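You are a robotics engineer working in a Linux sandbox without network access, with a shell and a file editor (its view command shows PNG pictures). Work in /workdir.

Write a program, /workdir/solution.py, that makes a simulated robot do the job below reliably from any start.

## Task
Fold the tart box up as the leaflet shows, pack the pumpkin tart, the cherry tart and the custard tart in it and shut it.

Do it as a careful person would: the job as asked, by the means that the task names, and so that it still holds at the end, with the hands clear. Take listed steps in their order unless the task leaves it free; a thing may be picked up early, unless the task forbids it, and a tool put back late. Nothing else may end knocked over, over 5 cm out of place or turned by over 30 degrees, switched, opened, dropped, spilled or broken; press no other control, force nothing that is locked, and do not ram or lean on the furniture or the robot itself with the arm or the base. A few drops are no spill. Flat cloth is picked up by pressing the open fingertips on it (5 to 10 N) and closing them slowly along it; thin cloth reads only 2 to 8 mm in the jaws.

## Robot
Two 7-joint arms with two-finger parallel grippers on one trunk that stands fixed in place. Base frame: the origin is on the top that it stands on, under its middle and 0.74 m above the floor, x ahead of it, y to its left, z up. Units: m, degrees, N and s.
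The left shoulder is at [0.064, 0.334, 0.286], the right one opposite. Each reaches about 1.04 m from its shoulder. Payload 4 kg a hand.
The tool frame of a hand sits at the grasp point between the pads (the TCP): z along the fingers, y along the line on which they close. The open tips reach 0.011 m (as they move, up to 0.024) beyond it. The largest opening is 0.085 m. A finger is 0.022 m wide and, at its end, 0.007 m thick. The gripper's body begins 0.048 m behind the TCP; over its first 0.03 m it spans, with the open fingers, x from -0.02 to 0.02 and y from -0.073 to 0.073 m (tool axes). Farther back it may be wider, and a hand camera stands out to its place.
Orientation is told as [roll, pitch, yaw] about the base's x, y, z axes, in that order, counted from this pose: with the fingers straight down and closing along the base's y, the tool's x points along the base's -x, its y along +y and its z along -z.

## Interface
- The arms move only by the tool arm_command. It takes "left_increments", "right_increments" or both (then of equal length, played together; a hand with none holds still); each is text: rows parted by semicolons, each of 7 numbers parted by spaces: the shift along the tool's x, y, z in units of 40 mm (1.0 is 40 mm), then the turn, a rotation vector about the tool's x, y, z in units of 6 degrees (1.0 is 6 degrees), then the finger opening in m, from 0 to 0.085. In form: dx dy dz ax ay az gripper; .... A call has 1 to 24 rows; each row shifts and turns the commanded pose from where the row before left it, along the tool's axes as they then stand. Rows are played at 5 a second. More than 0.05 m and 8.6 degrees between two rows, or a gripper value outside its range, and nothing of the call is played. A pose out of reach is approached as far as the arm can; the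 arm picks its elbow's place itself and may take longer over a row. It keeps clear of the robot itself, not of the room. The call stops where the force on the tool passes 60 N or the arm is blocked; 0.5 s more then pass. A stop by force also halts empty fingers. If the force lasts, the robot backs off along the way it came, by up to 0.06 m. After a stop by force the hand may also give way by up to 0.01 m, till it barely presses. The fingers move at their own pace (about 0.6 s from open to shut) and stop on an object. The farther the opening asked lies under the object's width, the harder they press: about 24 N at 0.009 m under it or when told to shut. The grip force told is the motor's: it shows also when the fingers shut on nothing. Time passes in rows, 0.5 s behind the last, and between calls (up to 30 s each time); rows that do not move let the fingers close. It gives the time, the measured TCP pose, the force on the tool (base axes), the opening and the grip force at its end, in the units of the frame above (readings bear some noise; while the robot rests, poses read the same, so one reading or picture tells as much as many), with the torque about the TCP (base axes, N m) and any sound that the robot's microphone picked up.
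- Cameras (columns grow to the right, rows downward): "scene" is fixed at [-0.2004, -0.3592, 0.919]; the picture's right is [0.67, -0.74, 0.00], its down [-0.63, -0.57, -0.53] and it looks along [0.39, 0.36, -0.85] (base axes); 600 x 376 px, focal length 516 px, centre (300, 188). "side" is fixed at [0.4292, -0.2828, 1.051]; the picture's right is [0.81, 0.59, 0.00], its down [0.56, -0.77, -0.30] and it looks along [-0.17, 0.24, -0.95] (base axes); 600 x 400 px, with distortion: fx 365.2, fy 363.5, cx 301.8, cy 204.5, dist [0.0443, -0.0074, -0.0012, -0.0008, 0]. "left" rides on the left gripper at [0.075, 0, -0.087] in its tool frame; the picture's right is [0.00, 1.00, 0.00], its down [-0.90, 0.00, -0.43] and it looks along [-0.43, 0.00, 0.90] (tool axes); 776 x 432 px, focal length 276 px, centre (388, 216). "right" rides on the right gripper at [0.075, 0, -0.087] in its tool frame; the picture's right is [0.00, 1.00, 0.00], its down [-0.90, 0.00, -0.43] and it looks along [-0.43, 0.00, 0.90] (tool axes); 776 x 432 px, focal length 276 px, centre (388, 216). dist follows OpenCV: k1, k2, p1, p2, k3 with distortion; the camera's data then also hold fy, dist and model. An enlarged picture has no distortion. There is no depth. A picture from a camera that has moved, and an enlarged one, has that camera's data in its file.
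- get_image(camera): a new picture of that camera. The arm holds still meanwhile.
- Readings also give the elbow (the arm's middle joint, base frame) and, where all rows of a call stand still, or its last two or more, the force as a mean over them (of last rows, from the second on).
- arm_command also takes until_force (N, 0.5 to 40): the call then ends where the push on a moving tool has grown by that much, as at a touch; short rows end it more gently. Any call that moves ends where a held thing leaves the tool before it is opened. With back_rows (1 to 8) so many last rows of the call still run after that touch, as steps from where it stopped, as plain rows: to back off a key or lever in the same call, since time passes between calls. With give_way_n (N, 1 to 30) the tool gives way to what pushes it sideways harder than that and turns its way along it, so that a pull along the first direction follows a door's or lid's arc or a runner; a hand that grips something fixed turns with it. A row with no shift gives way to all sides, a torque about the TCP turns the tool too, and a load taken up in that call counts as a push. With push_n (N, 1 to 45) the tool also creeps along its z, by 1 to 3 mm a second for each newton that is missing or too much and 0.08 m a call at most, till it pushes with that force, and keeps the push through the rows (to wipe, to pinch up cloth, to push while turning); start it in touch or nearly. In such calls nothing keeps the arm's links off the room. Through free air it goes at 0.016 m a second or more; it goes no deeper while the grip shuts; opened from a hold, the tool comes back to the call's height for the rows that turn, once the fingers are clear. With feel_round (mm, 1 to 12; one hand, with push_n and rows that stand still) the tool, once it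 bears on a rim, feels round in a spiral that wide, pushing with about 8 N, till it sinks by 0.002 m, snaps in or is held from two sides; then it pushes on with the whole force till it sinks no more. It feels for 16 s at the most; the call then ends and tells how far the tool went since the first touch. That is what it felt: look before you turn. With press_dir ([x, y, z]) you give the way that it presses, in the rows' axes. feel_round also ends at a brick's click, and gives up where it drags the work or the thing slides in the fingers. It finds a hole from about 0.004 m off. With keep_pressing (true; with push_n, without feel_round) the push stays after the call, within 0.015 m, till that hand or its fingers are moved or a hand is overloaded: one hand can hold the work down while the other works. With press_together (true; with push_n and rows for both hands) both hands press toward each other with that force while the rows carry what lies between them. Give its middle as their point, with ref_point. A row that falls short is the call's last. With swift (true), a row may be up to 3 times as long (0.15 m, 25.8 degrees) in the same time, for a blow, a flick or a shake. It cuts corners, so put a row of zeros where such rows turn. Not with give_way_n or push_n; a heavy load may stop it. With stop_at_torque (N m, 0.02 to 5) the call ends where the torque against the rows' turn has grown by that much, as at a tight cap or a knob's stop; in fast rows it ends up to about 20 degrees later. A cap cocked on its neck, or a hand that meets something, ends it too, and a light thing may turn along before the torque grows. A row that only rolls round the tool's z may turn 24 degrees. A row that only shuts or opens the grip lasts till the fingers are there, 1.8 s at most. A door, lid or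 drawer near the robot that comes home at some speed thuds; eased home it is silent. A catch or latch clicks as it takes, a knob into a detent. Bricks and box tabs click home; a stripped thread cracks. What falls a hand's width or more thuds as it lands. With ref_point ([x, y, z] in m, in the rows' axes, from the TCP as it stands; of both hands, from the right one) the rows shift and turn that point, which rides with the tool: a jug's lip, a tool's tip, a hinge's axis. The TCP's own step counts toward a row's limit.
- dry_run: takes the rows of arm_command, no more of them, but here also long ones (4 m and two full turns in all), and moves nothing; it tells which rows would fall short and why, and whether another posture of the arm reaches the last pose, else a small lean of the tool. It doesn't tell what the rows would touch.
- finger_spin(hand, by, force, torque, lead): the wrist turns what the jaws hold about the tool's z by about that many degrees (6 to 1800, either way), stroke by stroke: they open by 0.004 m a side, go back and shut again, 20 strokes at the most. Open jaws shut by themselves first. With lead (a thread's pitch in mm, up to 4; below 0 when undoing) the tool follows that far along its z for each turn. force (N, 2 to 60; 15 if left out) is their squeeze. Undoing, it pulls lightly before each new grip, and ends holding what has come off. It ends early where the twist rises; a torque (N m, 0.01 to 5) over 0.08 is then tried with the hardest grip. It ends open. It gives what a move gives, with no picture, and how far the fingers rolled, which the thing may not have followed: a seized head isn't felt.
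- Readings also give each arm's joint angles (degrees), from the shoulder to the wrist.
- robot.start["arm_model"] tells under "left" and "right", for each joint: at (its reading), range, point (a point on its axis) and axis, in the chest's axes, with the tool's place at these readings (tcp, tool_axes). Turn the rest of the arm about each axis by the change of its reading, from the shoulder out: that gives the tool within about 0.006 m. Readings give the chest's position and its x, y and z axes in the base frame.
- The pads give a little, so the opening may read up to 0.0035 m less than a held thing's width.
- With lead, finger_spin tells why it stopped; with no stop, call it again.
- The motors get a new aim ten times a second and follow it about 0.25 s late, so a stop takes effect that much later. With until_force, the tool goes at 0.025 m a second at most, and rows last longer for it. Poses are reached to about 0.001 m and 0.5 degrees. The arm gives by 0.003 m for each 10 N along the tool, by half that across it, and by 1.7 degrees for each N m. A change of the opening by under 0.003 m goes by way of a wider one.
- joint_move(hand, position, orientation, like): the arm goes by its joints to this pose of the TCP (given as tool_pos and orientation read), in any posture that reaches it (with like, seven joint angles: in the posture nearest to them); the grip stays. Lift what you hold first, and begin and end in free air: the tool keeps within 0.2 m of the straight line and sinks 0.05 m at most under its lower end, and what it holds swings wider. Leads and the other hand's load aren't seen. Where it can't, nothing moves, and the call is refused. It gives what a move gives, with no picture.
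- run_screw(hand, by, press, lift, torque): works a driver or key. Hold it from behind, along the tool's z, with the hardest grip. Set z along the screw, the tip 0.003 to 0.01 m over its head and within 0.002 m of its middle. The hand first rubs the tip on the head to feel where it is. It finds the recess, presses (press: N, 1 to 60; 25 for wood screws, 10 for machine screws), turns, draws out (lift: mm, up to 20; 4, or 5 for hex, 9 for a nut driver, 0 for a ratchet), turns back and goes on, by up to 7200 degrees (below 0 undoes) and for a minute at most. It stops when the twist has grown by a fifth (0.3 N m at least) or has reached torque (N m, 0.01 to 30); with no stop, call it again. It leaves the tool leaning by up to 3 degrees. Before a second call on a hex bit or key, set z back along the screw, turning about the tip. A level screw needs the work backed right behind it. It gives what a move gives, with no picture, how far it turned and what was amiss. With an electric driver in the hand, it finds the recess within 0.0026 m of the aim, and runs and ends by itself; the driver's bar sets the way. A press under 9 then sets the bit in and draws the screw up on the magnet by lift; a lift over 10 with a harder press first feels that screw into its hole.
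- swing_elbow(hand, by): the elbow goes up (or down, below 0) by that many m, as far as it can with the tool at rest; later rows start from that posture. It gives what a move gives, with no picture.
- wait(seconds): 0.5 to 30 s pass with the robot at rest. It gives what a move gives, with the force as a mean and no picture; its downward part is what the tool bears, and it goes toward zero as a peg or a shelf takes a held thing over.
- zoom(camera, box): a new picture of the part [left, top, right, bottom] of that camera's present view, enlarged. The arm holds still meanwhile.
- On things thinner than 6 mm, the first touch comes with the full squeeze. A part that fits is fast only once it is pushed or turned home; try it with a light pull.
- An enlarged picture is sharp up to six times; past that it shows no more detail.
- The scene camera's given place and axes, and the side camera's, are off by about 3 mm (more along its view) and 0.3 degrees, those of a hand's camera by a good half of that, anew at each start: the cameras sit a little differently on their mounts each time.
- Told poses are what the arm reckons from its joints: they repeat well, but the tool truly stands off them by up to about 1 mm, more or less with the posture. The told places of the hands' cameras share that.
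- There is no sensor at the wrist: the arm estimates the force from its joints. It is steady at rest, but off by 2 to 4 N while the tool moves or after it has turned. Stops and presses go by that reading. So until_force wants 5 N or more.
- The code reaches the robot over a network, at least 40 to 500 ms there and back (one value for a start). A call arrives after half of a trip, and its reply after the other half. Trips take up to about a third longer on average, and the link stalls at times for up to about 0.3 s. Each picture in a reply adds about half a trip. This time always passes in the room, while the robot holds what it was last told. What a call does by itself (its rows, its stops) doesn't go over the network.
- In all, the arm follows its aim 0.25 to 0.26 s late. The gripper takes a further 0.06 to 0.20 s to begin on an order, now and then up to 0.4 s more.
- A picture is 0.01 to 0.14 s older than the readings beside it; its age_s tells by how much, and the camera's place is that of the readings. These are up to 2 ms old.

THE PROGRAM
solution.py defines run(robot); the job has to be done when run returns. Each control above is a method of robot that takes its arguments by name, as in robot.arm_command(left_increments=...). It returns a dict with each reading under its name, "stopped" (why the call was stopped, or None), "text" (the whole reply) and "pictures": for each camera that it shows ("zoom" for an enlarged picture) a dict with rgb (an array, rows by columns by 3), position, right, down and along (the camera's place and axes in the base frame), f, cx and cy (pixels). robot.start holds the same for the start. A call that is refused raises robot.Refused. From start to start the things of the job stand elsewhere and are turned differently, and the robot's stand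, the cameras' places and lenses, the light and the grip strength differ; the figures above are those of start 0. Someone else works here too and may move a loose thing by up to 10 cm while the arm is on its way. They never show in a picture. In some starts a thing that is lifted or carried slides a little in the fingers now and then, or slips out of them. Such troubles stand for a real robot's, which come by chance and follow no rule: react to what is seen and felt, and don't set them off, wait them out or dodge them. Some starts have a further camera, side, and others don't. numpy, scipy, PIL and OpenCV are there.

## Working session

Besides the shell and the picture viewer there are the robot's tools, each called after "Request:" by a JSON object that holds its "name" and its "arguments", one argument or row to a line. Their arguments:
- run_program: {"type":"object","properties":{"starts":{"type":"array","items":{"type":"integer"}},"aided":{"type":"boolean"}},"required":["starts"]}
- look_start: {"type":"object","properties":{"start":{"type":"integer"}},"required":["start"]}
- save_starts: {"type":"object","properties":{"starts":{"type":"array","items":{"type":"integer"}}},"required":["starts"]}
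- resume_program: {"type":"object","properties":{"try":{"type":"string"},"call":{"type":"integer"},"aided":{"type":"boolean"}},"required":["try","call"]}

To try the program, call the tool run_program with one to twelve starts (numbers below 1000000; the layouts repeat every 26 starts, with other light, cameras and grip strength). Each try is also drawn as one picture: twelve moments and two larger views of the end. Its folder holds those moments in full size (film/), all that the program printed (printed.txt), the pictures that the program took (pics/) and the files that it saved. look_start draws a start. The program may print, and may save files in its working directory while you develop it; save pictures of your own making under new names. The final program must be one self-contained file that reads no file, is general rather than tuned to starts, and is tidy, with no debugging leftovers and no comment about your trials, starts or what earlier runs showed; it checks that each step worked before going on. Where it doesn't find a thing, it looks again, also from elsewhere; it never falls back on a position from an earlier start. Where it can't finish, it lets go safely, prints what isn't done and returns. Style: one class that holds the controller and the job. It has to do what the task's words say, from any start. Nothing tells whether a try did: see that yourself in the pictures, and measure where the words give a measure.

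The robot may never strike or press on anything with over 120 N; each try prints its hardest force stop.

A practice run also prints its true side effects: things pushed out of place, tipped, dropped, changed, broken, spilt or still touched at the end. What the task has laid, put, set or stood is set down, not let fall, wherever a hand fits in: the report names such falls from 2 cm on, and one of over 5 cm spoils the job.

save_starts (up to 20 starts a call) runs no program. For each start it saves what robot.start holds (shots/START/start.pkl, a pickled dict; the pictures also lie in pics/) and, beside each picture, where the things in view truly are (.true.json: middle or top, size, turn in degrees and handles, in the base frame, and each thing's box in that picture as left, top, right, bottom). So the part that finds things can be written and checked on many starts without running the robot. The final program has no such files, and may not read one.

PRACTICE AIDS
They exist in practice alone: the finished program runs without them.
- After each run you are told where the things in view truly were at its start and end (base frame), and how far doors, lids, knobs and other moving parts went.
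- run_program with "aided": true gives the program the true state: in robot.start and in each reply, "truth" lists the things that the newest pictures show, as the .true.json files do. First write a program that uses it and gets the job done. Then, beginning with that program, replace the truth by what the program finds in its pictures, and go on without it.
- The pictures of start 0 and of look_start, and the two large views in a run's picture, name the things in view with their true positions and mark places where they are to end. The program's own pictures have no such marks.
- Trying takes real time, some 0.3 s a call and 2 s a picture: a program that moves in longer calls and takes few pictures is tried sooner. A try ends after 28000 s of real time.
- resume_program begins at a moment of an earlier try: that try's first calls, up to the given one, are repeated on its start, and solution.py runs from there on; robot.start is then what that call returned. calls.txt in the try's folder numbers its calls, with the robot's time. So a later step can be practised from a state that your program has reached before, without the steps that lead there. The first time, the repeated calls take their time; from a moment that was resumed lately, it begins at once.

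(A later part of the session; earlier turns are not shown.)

```bash
cd /workdir; cat src/f_job.py; cat src/z_run.py
```

```text
    # ================================================================ moving the box

    def shift_box(self, hand, hold, route):
        """Drags the flat blank, or carries the box by a wall, along a route of poses; tells whether it got there."""
        route = np.column_stack([route[:, :2], np.unwrap(route[:, 2], period=360)])
        route[1:-1] = (route[:-2] + 2 * route[1:-1] + route[2:]) / 4
        places = [in_base(hold, pose) for pose in route]
        self.travel_alone(hand, [raised(places[0], 65)] + places)
        self.look()
        for _ in range(3):
            gaps = [self.distance(self.pose, pose) for pose in route]
            if gaps[-1] < 7 or min(gaps) > 25:
                break
            ahead = places[min(np.argmin(gaps) + 1, len(places) - 1):]
            self.play(hand, [raised(hold, 55)])
            if hold.grip:
                self.play(hand, [hold], 15)
                if self.set_grip(hand, 0) > 13:
                    raise Trouble('the fingers did not shut on the wall')
                self.carry(hand, [place._replace(grip=0) for place in ahead], 18)
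                self.set_grip(hand, hold.grip)
            else:
                self.hold_down(hand, hold, 16)
                self.move({hand: ahead}, 7, push_n=16)
            self.pose = route[-1]
            self.lift_hands(hand)
            self.look()
        return self.distance(self.pose, route[-1]) < 16

    def carry(self, hand, places, step):
        """Moves a hand that holds something, and gives up if that leaves the fingers."""
        self.loaded = True
        self.move({hand: places}, step)
        self.loaded = False

    def make_room(self, steps):
        """Brings the box to where the first of the steps can be done: gives the hand, the way and its help."""
        step = steps[0]
        for _ in range(5):
            if step.name not in self.plan or self.distance(self.pose, self.plan[step.name][0]) > 25:
                cost, self.plan = self.plan_moves(steps)
                if cost >= 1e6:
                    break
            if all(self.shift_box(*move) for move in self.plan.pop(step.name)[1]):
                (slack,), ((hand, way, keys),) = self.best_ways(step, self.folds, self.pose[None])
                if slack > LEAST_SLACK:
                    self.plan[step.name] = self.pose, []
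                    return HANDS[hand], step.ways[way], (step.ways[way].helps or [None])[keys]
        raise Trouble('the box did not come to a place with room')

    # ================================================================ the steps

    def fold_steps(self, s):
        """The steps that fold the box up to its open lid, beginning with the side wall on side `s`."""
        return [self.side_step(s), self.side_step(-s),
                self.ear_step(s, 1), self.ear_step(-s, 1), self.ear_step(-s, -1), self.ear_step(s, -1),
                self.front_step(), self.wing_step(s), self.wing_step(-s), self.flap_step(),
                self.back_step(), self.lid_step()]

    @staticmethod
    def holders(spots, away, facings=(0, 60, -60), leans=(0, 0.3)):
        """The key places, hover and touch, of each way to hold the card down; `away` is the bearing from the work."""
        slopes = [lean * heading(away + angle)[:2] for lean in leans for angle in ((0, 55, -55) if lean else (0,))]
        places = [tips_at(*spot, CARD, away + facing, slope) for slope in slopes for spot in spots for facing in facings]
        return [[raised(place, 70), place] for place in places]

    def check(self, least):
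        """Lifts the hands and looks whether each crease has kept its least angle."""
        self.lift_hands(*HANDS)
        self.look(*least)
        return all(self.folds[name] >= angle for name, angle in least.items())

    @staticmethod
    def pusher(x, y, outward, spin=0):
        """Places of a fingertip whose flat face pushes toward a crease, by its distance from it and its height."""
        return lambda u, z: tips_at(*((x, y) + (u + 11) * heading(outward)[:2]), z, outward + spin)

    def raise_edge(self, hand, at, name, width):
        """Lifts a flat panel by pressing on its edge, and brings the fingertip under it."""
        if self.folds[name] < 10:
            self.play(hand, [at(width + 6, 30), at(width + 6, 6)], 20)
            table = self.feel_table(hand)
            inward, edge = at(0, 0).point - at(1, 0).point, fingertips(at(width, table))
            self.play(hand, [at(width - 2, table), at(width - 8, table), at(width - 12, table)])
            # The card gives way a little, till the holding hand bears the push.
            for _ in range(3):
                given = (in_box(fingertips(self.measured(hand)), self.pose) - edge) @ inward
                self.pose = self.pose + given * inward @ yawed(-self.pose[2])
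                if given < 2.5:
                    break
                self.play(hand, [at(width - EDGE_PRESS - 1, table)])
            arc = [at(width * np.cos(a) - EDGE_PRESS * np.cos(1.5 * a), table + width * np.sin(a))
                   for a in np.radians([0, 7, 14, 21, 28, 35, 42])]
            self.play(hand, [*arc, at(0.8 * width, 0.6 * width)])
        self.play(hand, [at(width + 7, 0.5 * width), at(width + 7, 1.5), at(width, 1.5)], 20)

    def feel_table(self, hand):
        height = self.feel_down(hand, 12, 6)
        if height is not None and height > 2.2:
            raise Trouble('the fingertip did not land on the table')
        return 0.3 if height is None else height + 0.1

    def side_step(self, s):
        def fold(hand, at):
            self.raise_edge(hand, at, name, 41.2)
            self.play(hand, [at(*p) for p in ((38, 2), (30, 8), (20, 16), (8, 22), (-5, 23), (-15, 21), (-23, 19))], 7)
            self.pause(15)
            self.play(hand, [at(-15, 25), at(20, 25), at(35, 35)], 15)
            self.folds[name] = 82.0
            return self.check({name: 74})

        name, outward, ways = ('side', s), 90 - 90 * s, []
        for spin, y in itertools.product((0, 180), (0, -50, 50)):
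            at, helps = self.pusher(84 * s, y, outward, spin), self.holders([(-56 * s, y)], outward + 180)
            ways.append(Way([at(47, 70), at(47, 0), at(-23, 19)], helps, at))
        return Step(f'the {SIDE_NAMES[s]} side wall', {name: 82.0}, ways, 45, fold)

    def ear_step(self, s, end):
        def at(facing, angle, gap=0.0, z=14.0):
            normal, along = heading(angle) * (s, end, 0), heading(angle + 90) * (s, end, 0)
            half = 11 * abs(normal @ heading(facing)) + 12 * abs(normal @ heading(facing + 90))
            hinge = np.array([s * (84 + 17 / np.tan(np.radians(max(self.folds['side', s], 76)))), end * 73.3, z])
            return tips_at(*(hinge + 30 * along + (half + CARD / 2 + gap) * normal), facing)

        def fold(hand, facing):
            again = self.folds[name] > 60
            start, peak = max(self.folds[name] - 15, -10), (158 if end < 0 else 166) + 4 * again
            self.play(hand, [at(facing, start, 10, 70), at(facing, start, 10),
                             *[at(facing, angle) for angle in np.linspace(start + 10, peak, 10)]], 20)
            self.pause(3 + 3 * again)
            self.play(hand, [at(facing, angle) for angle in (140, 115, 90, 75)])
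            self.folds[name] = 90.0
            return self.check({name: 82 if end < 0 else 88})

        name, outward = ('front ear' if end < 0 else 'back ear', s), bearing(np.array([s, end]))
        helps = self.holders([(-48 * s, -42 * end)], outward + 180)
        ways = [Way([at(facing, -10, 10, 70), at(facing, -10, 10), at(facing, 75), at(facing, 165)], helps, facing)
                for facing in outward + np.array([45, -45, 0, 90, -90])]
        return Step(f'the {SIDE_NAMES[s]} {name[0]}', {name: 90.0}, ways, 20, fold)

    def front_step(self):
        def fold(hand, detail):
            x, facing = detail
            at = self.pusher(x, 0, -90)
            self.play(hand, [at(170, 30), at(170, 6)], 20)
            table = self.feel_table(hand)
            self.play(hand, [at(164, table), at(156, table), at(156, table + 5), at(155, table + 12), at(153, 20),
                             at(150, 28), at(146, 36)], 8)
            self.play(hand, [at(139, 38), at(130, 36), at(122, 34), at(115, 34)], 10)
            self.play(hand, [at(74.5 + 51 * np.cos(a), 1.5 + 51 * np.sin(a))
                             for a in np.radians([48, 56, 66, 76, 88, 98, 108, 115, 120])])
            # The fingers turn on the leaning wall, open astride it and squeeze the inner wall home.
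            astride = [(-50, 46, 0), (-56, 47, 12), (-62, 47, 24), (-69, 47, 36), (-69, 47, 36), (-68, 41, 36),
                       (-63, 38, 36), (-61, 32, 36), (-61, 26, 36), (-63, 20, 32), (-63, 12, 32), (-63, 5, 32),
                       (-66, 5, 26), (-69, 5, 20)]
            self.play(hand, [tips_at(x, y, z, facing, grip=grip) for y, z, grip in astride])
            self.play(hand, [tips_at(x, y, 5, facing, grip=15)._replace(grip=0) for y in (-71, -72, -72, -72)])
            squeezed = self.measured(hand).grip < 12
            self.set_grip(hand, 30)
            self.play(hand, [tips_at(x, -72, 58, facing, grip=30), *[tips_at(x, -73, 54, facing)] * 4])
            if squeezed:
                self.feel_down(hand, 19, 25)
            self.folds.update(rolled)
            return self.check({'front': 84, 'inner': 80}) and squeezed

        rolled, ways = {'front': 89.0, 'rim': 82.0, 'inner': 97.0, ('side', 1): 88.0, ('side', -1): 88.0,
                        ('front ear', 1): 90.0, ('front ear', -1): 90.0}, []
        for s in (1, -1):
            at, helps = self.pusher(-10 * s, 0, -90), self.holders([(25 * s, 50)], 90, leans=(0.2, 0.35))
            ways += [Way([at(170, 70), at(170, 0), at(49, 46), tips_at(-10 * s, -50, 46, facing),
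                          tips_at(-10 * s, -61, 9, facing, grip=36)], helps, (-10 * s, facing)) for facing in (0, 180)]
        return Step('the front wall', rolled, ways, 45, fold)

    def wing_step(self, s):
        def fold(hand, at):
            self.raise_edge(hand, at, name, 32.7)
            self.play(hand, [at(*p) for p in ((26, 2), (22, 5.5), (18, 9.5), (14, 13), (4, 17), (-5, 18))], 12)
            self.play(hand, [at(-8, 20), at(25, 22), at(30, 35)])
            self.folds[name] = 50.0
            return self.check({name: 38})

        name, outward, ways = ('wing', s), 90 - 90 * s, []
        for spin, y in itertools.product((0, 180), (200, 175, 228)):
            at, helps = self.pusher(79.6 * s, y, outward, spin), self.holders([(-53 * s, y)], outward + 180)
            ways.append(Way([at(39, 70), at(39, 0), at(-8, 18)], helps, at))
        return Step(f'the {SIDE_NAMES[s]} wing', {name: 50.0}, ways, 45, fold)

    def flap_step(self):
        def fold(hand, at):
            self.raise_edge(hand, at, 'flap', 32.7)
            self.play(hand, [at(*p) for p in ((26, 2), (22, 5.5), (18, 9.5), (14, 13), (4, 17), (-6, 18), (-13, 17),
                                              (-19, 14), (-27, 12), (-31, 8), (-31, 6))], 12)
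            self.pause(8)
            self.play(hand, [at(-21, 20), at(25, 22)])
            self.folds['flap'] = 103.0
            return self.check({'flap': 96})

        ways = []
        for x in (0, -45, 45):
            at, helps = self.pusher(x, 260.3, 90), self.holders([(x, 140)], -90, leans=(0.2, 0.35))
            ways.append(Way([at(39, 70), at(39, 0), at(-31, 9)], helps, at))
        return Step('the flap', {'flap': 103.0}, ways, 45, fold)

    def back_step(self):
        def pinch(facing, back, lid, grip=0.0, off=0.0):
            tilt = np.radians(back + lid + 8)
            y, z = lid_point(back, lid, 142.9) + (9 + off) * np.array([-np.sin(tilt), np.cos(tilt)])
            return tips_at(0, y, z, facing, (0, -np.tan(tilt)))._replace(grip=grip)

        def under(angle, drop):
            return at(76.5 + 181 * np.cos(np.radians(angle)), 1.5 + 181 * np.sin(np.radians(angle)) - drop)

        def fold(hand, facing):
            # Pulling the lid up by its flap, kept straight, breaks the back wall's crease and not the lid's.
            self.play(hand, [pinch(facing, 0, 0, 30, 50), pinch(facing, 0, 0, 30)], 20)
            self.set_grip(hand, 0)
            self.play(hand, [pinch(facing, *p) for p in [(2, 2), (8, 4), (15, 4), (22, 4), (29, 4), *[(35, 4)] * 6,
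                                                         (24, 3), (14, 0)]])
            self.set_grip(hand, 30)
            self.play(hand, [pinch(facing, 14, 0, 30, 45), at(272, 100), at(272, 40)])
            self.play(hand, [at(272, 8), at(260, 8), *[under(angle, 24) for angle in (10, 13, 17, 22, 30, 40)]], 20)
            self.play(hand, [*[under(angle, 26) for angle in (50, 60, 70, 80)], at(*top)], 30)
            self.pause(3)
            self.play(hand, [under(70, 26), under(50, 26), at(240, 120), at(240, 170)])
            self.folds.update(raised_folds)
            return self.check({'back': 22})

        at, top, raised_folds = self.pusher(0, 0, 90), lid_point(76, 22, 144.4) - np.array([0, 28]), {
            'back': 38.0, 'lid': 8.0}
        helps = self.holders([(0, -18), (0, -35)], -90, (0, 90, -90), (0.3, 0.45))
        ways = [Way([pinch(facing, 0, 0, 30, 60), pinch(facing, 0, 0, 30), pinch(facing, 35, 4), at(272, 100),
                     at(272, 8), at(*top)], helps, facing) for facing in (0, 180)]
        return Step('the back wall', raised_folds, ways, 30, fold)

    def lid_step(self):
        def behind(back, lid, gap=0.0):
            y, z = lid_point(back, lid, 120)
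            return at(y + gap, z)

        def fold(hand, stop):
            back, lid = self.folds['back'], self.folds['lid']
            self.play(OTHER[hand], [raised(stop, 60), stop, stop._replace(point=stop.point + (0, 10, 0))], 20)
            self.play(hand, [behind(back, lid, 45), *[behind(*p) for p in (
                (back, lid), (58, 18), (68, 22), (78, 28), (88, 35), (90, 43), (90, 50))]], 30)
            self.pause(12)
            self.play(hand, [*[behind(*p) for p in ((85, 38), (70, 28), (52, 18))], at(175, 150), at(185, 215)])
            self.play(OTHER[hand], [stop._replace(point=stop.point - (0, 5, 0))])
            self.folds.update(creased)
            return self.check({'back': 40, 'lid': 18})

        at, creased = self.pusher(0, 0, 90), {'back': 47.0, 'lid': 25.0}
        stop = tips_at(0, -100, 15, -90, (0, -0.3))
        way = Way([at(250, 170), behind(38, 8, 45), behind(78, 28), behind(90, 50)], [[raised(stop, 60), stop]], stop)
        return Step('the lid', creased, [way], 0, fold)

    def grasps(self, hand, tart, lean):
        """The base-frame places in which a hand can take a tart, each with its slack."""
        places = [tips_at(*tart[:2], tart[2] - TART_TOP + 8, facing, lean * heading(facing)[:2], 72)
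                  for facing in range(0, 360, 20)]
        low = stacked(places)
        return places, np.min([self.joint_slack(hand, low)[0], self.hand_slack(hand, raised(low, 50)),
                               self.alone_slack(hand, low)], 0)

    def tart_step(self, name):
        def pack(hand, detail):
            self.take_tart(hand, name, *detail)
            return self.set_tart(hand, name, detail[1])

        (x, y, facing), ways = TART_SLOTS[name], []
        for lean in (0, 0.2, -0.2, 0.4, -0.4):
            hands = {hand: min(self.grasps(hand, self.tarts[name], lean)[1].max(), AMPLE_SLACK - 25 * abs(lean))
                     if name in self.tarts else AMPLE_SLACK for hand in HANDS}
            slots = [tips_at(x, y, CARD + 3, way, lean * heading(way)[:2], 53) for way in (facing, facing + 180)]
            ways += [Way([raised(slot, 48), raised(slot, 3)], (), (lean, slot), hands) for slot in slots]
        return Step(f'the {name} tart', {}, ways, 0, pack, name)

    def take_tart(self, hand, name, lean, slot):
        for _ in range(4):
            places, slack = self.grasps(hand, self.tarts[name], lean)
            slack = np.minimum(slack, self.off_card(stacked(places), card_above(self.folds, 12)) + 6)
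            if slack.max() < 2 * LEAST_SLACK:
                raise Trouble('the tart cannot be taken this way')
            spins = [abs(wrap(bearing(place.axes[:, 0]) - bearing(slot.axes[:, 0]) - self.pose[2])) for place in places]
            grasp = places[np.argmax(np.minimum(slack, 20) - np.array(spins) / 30 + 3 * np.minimum(slack, 0))]
            self.travel_alone(hand, [raised(grasp, 70), grasp, in_base(slot, self.pose)])
            shift = self.look_for_tart(hand, name)
            if np.linalg.norm(shift) < 12:
                break
        else:
            raise Trouble('the tart was not where it had been seen')
        grasp = grasp._replace(point=grasp.point + shift)
        self.move({hand: [raised(grasp, 40), raised(grasp, 14)]}, 15)
        height = self.feel_down(hand, 36, 7)
        if height is None or height > self.tarts[name][2] - 5:
            raise Trouble('the fingers did not come down beside the tart')
        self.move({hand: [raised(self.aim[hand], 3 + tip_length(53) - tip_length(72))]})
        if not 50 < self.set_grip(hand, TART_GRIP) < 57:
            raise Trouble('the fingers did not shut on the tart')

    def look_for_tart(self, hand, name):
        """Finds a tart again, from farther off if need be; gives its shift."""
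        before = self.tarts[name]
        found = self.find_tarts([self.snap(hand)], [name], before, 140)
        if not found:
            found = self.find_tarts(self.survey(), [name]) or self.find_tarts([self.view_of(before)], [name])
            if not found:
                raise Trouble(f'the {name} tart was not found')
            self.tarts.update(found)
            return np.full(3, np.inf)
        self.tarts.update(found)
        return self.tarts[name] - before

    def set_tart(self, hand, name, slot):
        slot = slot._replace(grip=TART_GRIP)
        start = raised(self.aim[hand], 52 - fingertips(self.aim[hand])[2])
        path = self.leg(hand, start, in_base(raised(slot, 46), self.pose), self.aim[OTHER[hand]])[1]
        if path is None:
            raise Trouble('the tart has no clear path')
        self.carry(hand, path, 30)
        self.play(hand, [raised(slot, 14)], 15)
        held = self.measured(hand).grip > 50
        self.feel_down(hand, 14, 6)
        self.set_grip(hand, 62)
        self.lift_hands(hand, height=90)
        self.tarts[name] = placed(fingertips(slot) * (1, 1, 0) + UP * (CARD + TART_TOP), self.pose)
        self.look()
        self.look_for_tart(hand, name)
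        if held and np.linalg.norm((in_box(self.tarts[name], self.pose) - fingertips(slot))[:2]) < 10:
            del self.tarts[name]
            return True
        return False

    def tuck_step(self):
        def at(s, facing, x, back, lid, inward=27.0, roll=0.2, up=0.0):
            y, z = lid_point(back, lid, 130, inward)
            return tips_at(s * (x + 11), y - 12 * roll, z - 12 + up, facing, (0.06 * s, roll))

        def tuck(hand, facings):
            def both(rows, step):
                self.move({side: [in_base(at(s, facings[s], *row), self.pose) for row in rows]
                           for side, s in ((hand, 1), (OTHER[hand], -1))}, step)

            back, lid = self.folds['back'], self.folds['lid']
            both([(118, back, lid, 23, 0.2, 50), (118, back, lid, 23), (104, back, lid, 23),
                  *[(x, back, lid, inward) for x, inward in ((98, 24), (92, 25), (86, 26), (81, 27), (76, 27))]], 40)
            both([(76, b, l, 27, roll) for b, l, roll in (
                (back + 3, lid + 10, 0.05), (back + 12, lid + 17, -0.1), (back + 24, lid + 21, -0.2), (86, 50, -0.2),
                (90, 57, -0.2), (90, 64, -0.2), (90, 66, -0.1), (90, 70, 0))], 20)
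            both([(84, 90, 70, 27, 0), (104, 90, 70, 27, 0), (104, 90, 70, 27, 0, 70)], 40)
            self.folds.update(tucked)
            return self.check({'lid': 55, ('wing', 1): 80, ('wing', -1): 80})

        tucked = {'back': 90.0, 'lid': 66.0, ('wing', 1): 88.0, ('wing', -1): 88.0}
        rows = [(118, 47, 25, 23, 0.2, 50), (118, 47, 25, 23), (76, 47, 25), (76, 71, 46, 27, -0.2),
                (76, 90, 64, 27, -0.2), (104, 90, 70, 27, 0)]
        ways = [Way([at(1, one, *row) for row in rows], [[at(-1, two, *row) for row in rows]], {1: one, -1: two})
                for one, two in ((0, 180), (0, 0), (180, 180))]
        return Step('the wings', tucked, ways, 0, tuck)

    def shut_step(self):
        def shut(hand, place):
            self.play(hand, [raised(place, 61)])
            self.feel_down(hand, 61, 15)
            self.pause(5)
            self.lift_hands(hand, height=130)
            self.folds['lid'] = 91.0
            self.pause(3)
            return self.check({'lid': 88})

        places = [tips_at(0, -35, 39, facing) for facing in range(0, 360, 45)]
        return Step('the lid shut', {'lid': 91.0}, [Way([raised(place, 95), place], (), place) for place in places],
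                    0, shut)

    # ================================================================ the job

    def attempt(self, steps):
        """One attempt at the first of the steps; tells whether it worked."""
        step = steps[0]
        hand, way, keys = self.make_room(steps)
        if keys:
            self.travel({hand: in_base(way.keys[0], self.pose), OTHER[hand]: in_base(keys[0], self.pose)})
            if self.look() > 12:
                raise Trouble('the box has been moved')
        if step.force:
            self.hold_down(OTHER[hand], keys[-1], step.force)
            if self.look() > 12:
                raise Trouble('the box has been moved')
        elif not keys and not step.tart:
            self.travel_alone(hand, [in_base(key, self.pose) for key in way.keys])
            if self.look() > 12:
                raise Trouble('the box has been moved')
        return step.method(hand, way.detail)

    def withdraw(self):
        """Lets go and lifts both hands clear."""
        self.loaded = False
        self.lift_hands(*HANDS)

    def run(self):
        self.take_stock()
        side = min((1, -1), key=lambda s: self.plan_moves(self.fold_steps(s)[:2])[0])
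        steps = self.fold_steps(side) + [self.tart_step(name) for name in TARTS] + [self.tuck_step(), self.shut_step()]
        while steps:
            for _ in range(4):
                try:
                    if self.attempt(steps):
                        break
                except Trouble as trouble:
                    print(f'{steps[0].name}: {trouble}')
                    self.withdraw()
                    self.look(*steps[0].folds)
            else:
                print('Not done:', ', '.join(step.name for step in steps))
                break
            steps.pop(0)
        self.lift_hands(*HANDS, height=200)


def run(robot):
    TartBoxPacker(robot).run()
```

```bash
cd /workdir; cat dev/devsub.py; cat tools/brief.py tools/tr.sh tools/t_see.py tools/recs.py tools/base.py tools/t_flow.py
```

```text
import pickle, time, traceback, inspect, os
np.set_printoptions(precision=1, suppress=True, linewidth=250)
TN = {'left side': ('side', -1), 'right side': ('side', 1), 'left front ear': ('front ear', -1), 'right front ear': ('front ear', 1),
      'left back ear': ('back ear', -1), 'right back ear': ('back ear', 1), 'front wall': 'front', 'wall top': 'rim', 'inner wall': 'inner',
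      'back wall': 'back', 'lid': 'lid', 'left lid wing': ('wing', -1), 'right lid wing': ('wing', 1), 'lid flap': 'flap'}
SH = {n: (n if isinstance(n, str) else ''.join(w[0] for w in n[0].split()) + '+-'[n[1] < 0]) for n in CREASES}
def fl(f, names=None): return ' '.join(f'{SH[n]}={f[n]:.0f}' for n in (CREASES if names is None else names) if n in f and (names is not None or abs(f[n]) > 2.5))
def true_pose(T):
    b = T['tart box']; A = []; Bq = []
    for n, l in (('left side', (-84, 0)), ('right side', (84, 0)), ('front wall', (0, -76.5)), ('back wall', (0, 76.5))):
        if n in T: A.append(l); Bq.append(np.array(T[n]['pivot'][:2]) * 1000)
    A = np.array(A + [(0, 0)], float); Bq = np.array(Bq + [np.array(b['centre'][:2]) * 1000]); a = np.radians(b['yaw']); A0 = A - A.mean(0); B0 = Bq - Bq.mean(0)
    r = A0 @ np.array([[np.cos(a), np.sin(a)], [-np.sin(a), np.cos(a)]]); a += (r[:, 0] * B0[:, 1] - r[:, 1] * B0[:, 0]).sum() / ((A0 ** 2).sum() + 3400)
    c = Bq.mean(0) - A.mean(0) @ np.array([[np.cos(a), np.sin(a)], [-np.sin(a), np.cos(a)]])
    return np.array([*c, np.degrees(a)])


class Dev(TartBoxPacker):
    def __init__(s, robot):
        s.n = 0; s.T = {}; s.recs = []; s.metas = {}; s.lf = open('log.txt', 'w'); s.tf = open('trace.txt', 'w'); s.t0 = time.time(); s.cur = ''
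        super().__init__(robot)
    def log(s, *a):
        print(f'[{s.n} t{s.state["time"]:.0f}]', *a, file=s.lf, flush=True); print('##', *a, file=s.tf, flush=True)
    def call(s, name, **a):
        try: r = super().call(name, **a)
        except s.robot.Refused as e:
            s.n += 1; s.log('REFUSED', name, str(e)[:300]); raise
        s.n += 1
        s.elb = min(s.elb, s.reading('right', 'elbow')[1])
        if name != 'get_image': s.T = {}
        for t in r.get('truth') or []:
            if name == 'get_image': s.T[t['name'].replace('tart box ', '')] = t
        who = [f.function for f in inspect.stack(0)[1:7] if f.function not in ('move', 'play', 'call', 'attempt', 'run')][:2]
        out = []
        for h in HANDS:
            if f'{h}_increments' in a or a.get('hand') == h or name == 'wait':
                m = s.measured(h); p = fingertips(m); F = s.reading(h, 'force')
                if s.pose is not None: p = in_box(p, s.pose); F = F @ yawed(s.pose[2])
                el = s.reading(h, 'elbow') * 1000 - s.arm_line(h, m)[1]
                out.append(f'{h[0]} {p} F{F} g{m.grip:.1f} el{np.linalg.norm(el):.0f}')
        note = ' | '.join(l for l in r['text'].split('\n') if re.search('stopped|reach|heard|short|fell|slid', l))[:260]
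        if name != 'get_image': print(s.n, f't{r["time"]:.0f}', '<'.join(who), *out, note, file=s.tf, flush=True)
        if re.search('heard', note): s.log('heard', note[note.index('heard'):][:60])
        return r
    def snap(s, hand):
        pic = s.call('get_image', camera=hand)['pictures'][hand]; v = s.to_view(hand, pic)
        s.metas[id(v.colour)] = dict(n=s.n, hand=hand, pic={k: x for k, x in pic.items() if k != 'rgb'},
                                     r={k: x for k, x in s.state.items() if k.startswith(('left_', 'right_', 'time'))}, T=dict(s.T))
        return v
    def dump(s):
        pickle.dump(s.recs, open('recs.pkl', 'wb'))
        pickle.dump({k: getattr(s, k) for k in KEEP}, open(f'state.pkl', 'wb'))
    def truth(s):
        pose = true_pose(s.T) if 'tart box' in s.T else None
        return pose, {TN[n]: float(t['now']) for n, t in s.T.items() if n in TN}
    def see_box(s, views, worked):
        rec = dict(step=s.cur, views=[s.metas[id(v.colour)] for v in views], pose=s.pose.copy(), folds=dict(s.folds), worked=worked,
                   err=s.mount_error.copy(), info=s.mount_information.copy(), tint=dict(s.card_tint), tarts=dict(s.tarts))
        tp, tf = s.truth(); rec.update(tp=tp, tf=tf, T=dict(s.T)); s.recs.append(rec)
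        pose, folds = super().see_box(views, worked)
        if tp is not None:
            d = pose - tp; d[2] = wrap(d[2]); tp[2] = pose[2] - d[2]; mv = tp - rec['pose']
            s.log(f'  look mv{mv} err{d}', fl({n: folds[n] - tf[n] for n in tf if abs(folds[n] - tf[n]) > 3}), s.dbg, '| true ' + fl(tf, worked) if worked else '',
                  f'tilt {s.T["tart box"]["tilt"]}' if s.T['tart box'].get('tilt') else '')
            if USE_TRUTH: return tp, {**folds, **tf}
        else: s.log(f'  look moved{pose - rec["pose"]}', fl(folds, worked), getattr(s, 'dbg', ''))
        return pose, folds
    def take_stock(s):
        super().take_stock(); s.log('stock', s.pose, 'board', s.board, {k: v[:2] for k, v in s.tarts.items()})
        pickle.dump({k: getattr(s, k) for k in KEEP}, open('map.pkl', 'wb'))
    def plan_moves(s, steps):
        t = time.time(); total, plan = super().plan_moves(steps)
        s.log(f'plan {len(steps)} cost {total:.1f} moves {sum(len(m) for _, m in plan.values())} {time.time() - t:.0f}s'); return total, plan
    def shift_box(s, hand, hold, route):
        s.log('shift', hand, fingertips(hold)[:2], 'to', route[-1]); return super().shift_box(hand, hold, route)
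    def make_room(s, steps):
        hand, way, keys = r = super().make_room(steps)
        s.log('  way', hand, [w is way for w in steps[0].ways].index(True), [k is keys for k in way.helps].index(True) if keys else '',
              'slack %.0f' % s.best_ways(steps[0], s.folds, s.pose[None])[0][0]); return r
    def attempt(s, steps):
        s.cur = steps[0].name; s.log('STEP', s.cur); s.dump()
        try: ok = super().attempt(steps)
        except Trouble as e:
            s.log('TROUBLE', e, '<'.join(f'{f.name}' for f in traceback.extract_tb(e.__traceback__)[:1:-1][:4])); s.bad += 1
            if s.bad > MAX_BAD: raise SystemExit
            raise
        if not ok:
            s.log('FAILED', fl(s.folds)); s.bad += 1
            if s.bad > MAX_BAD: raise SystemExit
        return ok
    bad = 0; elb = 0; dbg = ''


KEEP = ('pose', 'board', 'tarts', 'free', 'table', 'room', 'folds', 'mount_error', 'mount_information', 'card_tint')


def run(robot):
    P = Dev(robot)
    try: P.run()
    except SystemExit: P.log('gave up')
    except Exception: P.log('CRASH', traceback.format_exc()[-900:])
    P.log('END', fl(P.folds), 'real %.0f' % (time.time() - P.t0), 'elbow', P.elb); P.dump()
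# brief.py RUNGLOB [-a]: condensed logs
import sys,glob,re
for d in sorted(glob.glob('/workdir/runs/'+sys.argv[1]+'*')):
    print('==',d.split('/')[-1]); line=''
    for l in open(d+'/log.txt'):
        l=l.rstrip().replace('array','').replace('the ',''); m=re.match(r'\[(\d+) t(\d+)\] (.*)',l)
        if not m: print(l[:160]); continue
        n,t,x=m.groups(); x=re.sub(r'\s+',' ',x).replace('[ ','[').replace(' ]',']').strip()
        if x.startswith('STEP'):
            if line: print(line)
            line=f'{n} t{t} {x[5:]}:'
        elif x.startswith('look'):
            v=[[float(q) for q in g.split()] for g in re.findall(r'\[([^\]]*)\]',x)[:2]]; big=lambda p,k:(p[0]**2+p[1]**2)**.5+2*abs(p[2])>k
            rest=re.sub(r'.*\]','',x); a=re.search(r'a([\d.]+)>([\d.]+) d([\d.]+)',rest); rest=rest.replace(a.group(0),'') if a else rest
            if big(v[0],5): line+=f' mv{v[0]}'.replace(' ','').replace('mv',' mv')
            if len(v)>1 and big(v[1],2.5): line+=f' ERR{v[1]}@{n}'.replace(', ',',')
            if a and float(a.group(2))<.6: line+=f' lowagree{a.group(2)}@{n}'
            e,_,tr=rest.partition('|')
            if re.search(r'=-?([6-9]|\d\d)',e) and len(v)>1: line+=f' ferr({e.strip()})@{n}'
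            elif len(v)==1 and e.strip(): line+=' '+e.strip()
            if tr: line+=tr.replace(' true','')
        elif x.startswith('shift'): line+=' shift'
        elif x.startswith('plan'): line+=' plan'+x.split()[3] if int(x.split()[1])>2 or line else ''
        elif x.startswith('way'): line+=' w'+x[4]+'.'.join(x.split()[2:-2])+'/'+x.split()[-1]
        elif x.startswith('stock'): pass
        else: line+=' '+x[:150]+(f'@{n}' if x[:4] in('TROU','REFU') else '')
    print(line)
#!/bin/bash
# tr.sh RUN FROM TO [width]
awk -v a=$2 -v b=$3 '$1+0>=a && $1+0<=b' /workdir/runs/$1/trace.txt | grep -v '^##' | sed -E 's/ +/ /g; s/\[ /[/g; s/ \]/]/g; s/stopped in row ([0-9]+) .(left|right) hand.: the force on the tool changed.*/TOUCH/' | cut -c1-${4:-130}
from recs import *
import sys
SH={n:(n if isinstance(n,str) else ''.join(w[0] for w in n[0].split())+'+-'[n[1]<0]) for n in CREASES}
for run in sorted(sum((glob.glob('/workdir/runs/'+a+'*') for a in sys.argv[1:]),[])):
    for rec in recs(run):
        if rec['tp'] is None or (not rec['worked'] and M.TartBoxPacker.distance(rec['tp'],rec['pose'])<8): continue
        P,V=setup(run,rec); t=time.time(); pose,folds=P.see_box(V,rec['worked']); d=pose-rec['tp']; d[2]=wrap(d[2]); tf=rec['tf']
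        print(run[-10:],rec['views'][0]['n'],d.round(1),P.dbg,' '.join(f'{SH[n]}:{folds[n]:.0f}/{tf[n]:.0f}' for n in tf if n in rec['worked'] or abs(folds[n]-tf[n])>4),'%.1fs'%(time.time()-t))
from base import *
import os
import functools
@functools.lru_cache(None)
def files(run):
    ns=[int(l.split()[0]) for l in open(run+'/calls.txt') if 'get_image' in l]
    fs=sorted((f for f in glob.glob(run+'/pics/*.png') if not os.path.basename(f).startswith('000')),key=lambda f:int(os.path.basename(f).split('_')[0]))
    return dict(zip(ns,fs))
def getview(P,run,m):
    pic=dict(m['pic'],rgb=np.array(Image.open(files(run)[m['n']]).convert('RGB'))); P.state.update(m['r']); return P.to_view(m['hand'],pic)
def setup(run,rec):
    P=new(int(run.split('start')[-1])); P.pose=rec['pose'].copy(); P.folds=dict(rec['folds']); P.mount_error=rec['err'].copy(); P.mount_information=rec['info'].copy(); P.card_tint=dict(rec['tint']); P.tarts=dict(rec['tarts'])
    return P,[getview(P,run,m) for m in rec['views']]
def recs(run): return pickle.load(open(run+'/recs.pkl','rb'))
# offline harness: builds the class from src parts
import pickle,numpy as np,glob,time,cv2
from PIL import Image
np.set_printoptions(precision=2,suppress=True,linewidth=200)
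def source(parts=None):
    fs=sorted(glob.glob('/workdir/src/[a-y]_*.py')); return ''.join(open(f).read() for f in fs)
open('/workdir/tools/_built.py','w').write(source())
from _built import *
import _built as M
class Fake:
    def __init__(s,start): s.start=start
    class Refused(Exception): pass
def new(s=0):
    return M.TartBoxPacker(Fake(pickle.load(open(f'/workdir/shots/{s%26}/start.pkl','rb'))))
def views_of(P,raw):
    out=[]
    for v in raw:
        if v['cam'] in HANDS: P.state.update(v['r']); out.append(P.to_view(v['cam'],v))
    return out
def true_pose(T):
    b=T['tart box']; A=[];Bq=[]
    for n,l in (('left side',(-84,0)),('right side',(84,0)),('front wall',(0,-76.5)),('back wall',(0,76.5))):
        if n in T and T[n]['at']==b['at']: A.append(l); Bq.append(np.array(T[n]['pivot'][:2])*1000)
    A=np.array(A+[(0,0)],float); Bq=np.array(Bq+[np.array(b['centre'][:2])*1000]); a=np.radians(b['yaw']); A0=A-A.mean(0); B0=Bq-Bq.mean(0)
    r=A0@np.array([[np.cos(a),np.sin(a)],[-np.sin(a),np.cos(a)]]); a+=(r[:,0]*B0[:,1]-r[:,1]*B0[:,0]).sum()/((A0**2).sum()+3400)
    c=Bq.mean(0)-A.mean(0)@np.array([[np.cos(a),np.sin(a)],[-np.sin(a),np.cos(a)]])
    return np.array([*c,np.degrees(a)])
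def overlay(P,v,pose,folds,reach=2,k=1):
    im=(cv2.cvtColor(v.colour,cv2.COLOR_Lab2RGB)*255).clip(0,255).astype(np.uint8); im[v.clear==0]//=2; im[v.clear==0,2]+=50
    im=cv2.resize(im,None,fx=k,fy=k,interpolation=cv2.INTER_CUBIC); e=P.edges_in(v,pose,folds)
    if len(e.index):
        off,st=P.match_edges(v,e,reach)
        for p,o,s,sc in zip(e.pixel,off,st,e.scale):
            cv2.circle(im,tuple(np.round(((p+.5)*k-.5)*8).astype(int)),8,(0,200,0) if s>.15 and abs(o/sc)<.6+.6/sc else (255,0,0),-1,cv2.LINE_AA,3)
    return im
from t_feas import *
import inspect,os
class Dry(M.TartBoxPacker):
    T=0; pics=0; cur=''
    def call(s,name,**a):
        if name=='wait': s.T+=a['seconds']
        elif name=='arm_command': s.T+=0.9+0.2*(1+max(v.count(';') for k,v in a.items() if 'incr' in k))
        return {'stopped':None,'text':''}
    def measured(s,h):
        if not hasattr(s,'aim'): return super().measured(h)
        p=s.aim[h]; return p._replace(grip=52.4 if p.grip==48 else p.grip)
    def move(s,paths,step=40.,**o):
        rows=s.cut_into_rows(paths,step); n=len(next(iter(rows.values()))); S={h:stacked(rows[h]) if h in rows else stacked([s.aim[h]]*n) for h in HANDS}
        w={'apart':s.robot_apart('left',S['left'],S['right']).min()}
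        for h in rows: w[h+'j']=s.joint_slack(h,S[h])[0].min(); w[h+'r']=s.room_slack(S[h]).min()
        bad={k:round(float(v)) for k,v in w.items() if v<-3}
        if bad: print('   ',s.cur,[f.function for f in inspect.stack()[1:4]],bad)
        return super().move(paths,step,**o)
    def feel_down(s,h,d,f):
        who=inspect.stack()[1].function; z={'hold_down':3,'feel_table':0,'take_tart':10,'set_tart':5,'shut':41,'fold':41}[who]
        s.T+=2; s.aim[h]=raised(s.aim[h],z-fingertips(s.aim[h])[2]); return z
    def look(s,*w): s.pics+=2; s.T+=.6; return 0
    def look_for_tart(s,h,n): s.pics+=1; return np.zeros(3)
    def take_stock(s):
        s.chart_rests()
        for h,side in zip(HANDS,(1,-1)): s.aim[h]=tips_at(340,side*160,335,-side*90,-.25*heading(-side*90)[:2])
    def plan_moves(s,steps):
        f=f'/tmp/plan_{s.s}_{len(steps)}_{steps[0].name}_{s.pose.round()}.pkl'
        if not os.path.exists(f): pickle.dump(super().plan_moves(steps),open(f,'wb'))
        return pickle.load(open(f,'rb'))
    def attempt(s,steps): s.cur=steps[0].name; return super().attempt(steps)
for k in map(int,sys.argv[1:]):
    P=Dry(Fake(pickle.load(open(f'/workdir/shots/{k}/start.pkl','rb')))); P.__dict__.update(pickle.load(open(f'/workdir/data/map{k}.pkl','rb'))); P.s=k
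    t=time.time(); print('start',k); P.run(); print('  T %.0f pics %d cpu %.0f'%(P.T,P.pics,time.time()-t))
```

```bash
cd /workdir; ls runs | tail -8; ls runs/048_start7; python tools/brief.py 048_start7 | cut -c1-400; tools/tr.sh 048_start7 185 225 170
```

```text
046_start1
046_start7
047_start0
047_start7
048_start0
048_start1
048_start22
048_start7
calls.txt
film
film.png
log.txt
map.pkl
pics
printed.txt
recs.pkl
solution.py
state.pkl
trace.txt
== 048_start7
13 t22 right side wall: plan45.2 shift mv[-6.3,-14.7,2.5] mv[-5.3,-8.7,2.5] mv[-5.3,-8.7,2.5] plan42.2 wr5.9/4 s+=81
60 t128 left side wall: shift ferr(be+=-19)@71 wl2.6/14 mv[6.2,-1.7,-1.2] s-=80
91 t183 right back ear: wr1.3/18 be+=92
105 t200 left back ear: shift wr0.0/24 be-=92
133 t244 left front ear: shift wl0.0/25 fe-=86
160 t284 right front ear: shift wl0.2/9 fe+=87
186 t324 front wall: wl0.2/20 TROUBLE stopped in row 23 (left hand): force on tool passed its limit at 65 N (readings are from after stop); commanded pose is now measured one move<@200 mv[-9.4,-4.4,-0.7] ferr(s-=-77 fe-=-3 front=44 rim=-46 inner=-35)@204 front=49 rim=45 inner=34 s+=82 s-=80 fe+=87 fe-=86
204 t349 front wall: wl0.2/15 ferr(s-=7 fe+=5 front=-16 rim=36)@224 front=48 inner=34 FAILED s+=81 s-=80 fe+=87 fe-=86 be+=92 be-=92 front=48 rim=45 inner=34
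224 t385 front wall: wl0.2/18 lowagree0.54@245 ferr(s+=5 fe+=4 fe-=4 front=4 rim=43 inner=7)@245 front=28 inner=29 FAILED s+=81 s-=80 fe+=87 fe-=86 be+=92 be-=92 front=28 rim=38 inner=29
245 t416 front wall: wl0.2/18 ferr(s-=7 front=-9 rim=37)@265 front=41 inner=34 FAILED s+=81 s-=80 fe+=88 fe-=88 be+=92 be-=92 front=41 rim=46 inner=34 gave up END s+=81 s-=80 fe+=88 fe-=88 be+=92 be-=92 front=41 rim=46 inner=34 real 1058 elbow -0.4331
187 t327 travel l [-9.8 -180.6 69.6] F[-0.2 1. -1.7] g0.0 el33 r [25.7 50. 73.6] F[-1.8 0.9 0.5] g0.0 el10 
190 t329 hold_down r [23.4 50.4 9.9] F[-3.4 -0.8 2.8] g0.0 el14 
191 t330 feel_down<hold_down r [24.7 49.4 3.1] F[0.8 2.1 0.1] g0.0 el13 TOUCH
192 t332 hold_down r [25.9 46.9 2.] F[-4.8 10.7 30.3] g0.0 el11 
195 t333 fold l [-9.2 -181. 5.9] F[-0.2 -0.9 -1.5] g0.0 el31 
196 t334 feel_down<feel_table l [-10. -180.6 -0.8] F[0.8 0.9 0.7] g0.0 el31 TOUCH
197 t337 fold l [-9.8 -164. 38.3] F[1.9 -10.4 1.1] g0.0 el32 
198 t339 fold l [-9.5 -129.2 35.1] F[1.2 -3.6 1.8] g0.0 el30 
199 t341 fold l [-9.7 -61.1 47.8] F[-0.7 -2.3 4.9] g0.0 el29 
200 t346 fold l [-9.7 -61.5 33.1] F[1.2 -0. 5.3] g33.3 el99 stopped in row 23 (left hand): the force on the tool passed its limit at 65 N (the readings are from after the
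201 t348 lift_hands<withdraw l [-9.3 -60.9 73.] F[1.8 1.8 -1.] g27.2 el99 r [26. 46.6 75.] F[0.5 0.3 -3.2] g0.0 el3 stopped in row 3 (left hand): the held thing left the 
202 t349 lift_hands<withdraw l [-10. -61.5 75.6] F[2. 1.5 -1.4] g25.6 el99 r [24.1 49.3 74.6] F[-0.3 0.4 -2.5] g0.0 el2 
205 t354 travel l [-9.4 -180.8 69.4] F[-0.3 0.9 0.6] g0.0 el43 r [24.8 49.6 73.1] F[0.7 2. -1.9] g0.0 el6 
208 t356 hold_down r [25.6 50.9 10.8] F[-0.6 2. -0.6] g0.0 el8 
209 t357 feel_down<hold_down r [25.4 50.5 3.] F[0.4 -1.5 1.3] g0.0 el6 TOUCH
210 t359 hold_down r [27.3 47.6 2.2] F[-4.7 8.6 31.1] g0.0 el3 
213 t360 fold l [-10.1 -181.4 6.9] F[-0.1 -0.2 -0.7] g0.0 el39 
214 t362 feel_down<feel_table l [-10.3 -181.5 -0.8] F[1.3 -0.2 1.4] g0.0 el40 TOUCH
215 t364 fold l [-9.7 -156.2 36.1] F[0.7 0.3 -0.7] g0.0 el39 
216 t366 fold l [-9.6 -125.4 34.2] F[1.4 -0.2 0.4] g0.0 el37 
217 t368 fold l [-10.3 -60.2 47.3] F[1. -2. 4.4] g0.0 el36 
218 t374 fold l [-11.5 -68.8 9.2] F[1.2 3. 8.5] g42.8 el104 
219 t375 fold l [-11. -71.4 9.7] F[0.5 3.2 7.9] g42.8 el104 
220 t382 set_grip<fold l [-11. -72.4 11.7] F[1.1 2. 5.1] g39.5 el105 
221 t384 fold l [-10.2 -72.4 54.3] F[3.2 2.7 0.9] g29.6 el112 
222 t385 lift_hands<check l [-9.7 -72.3 75.2] F[2.1 1.6 -0.5] g29.6 el111 r [23.8 49.2 49.4] F[1.5 -1.1 -1.8] g0.0 el1 
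225 t390 travel l [-10.5 -181.2 69.9] F[-1. 0.9 0.5] g29.6 el49 r [25.8 49.9 73.4] F[1.3 -3.4 -2.5] g0.0 el2 
```

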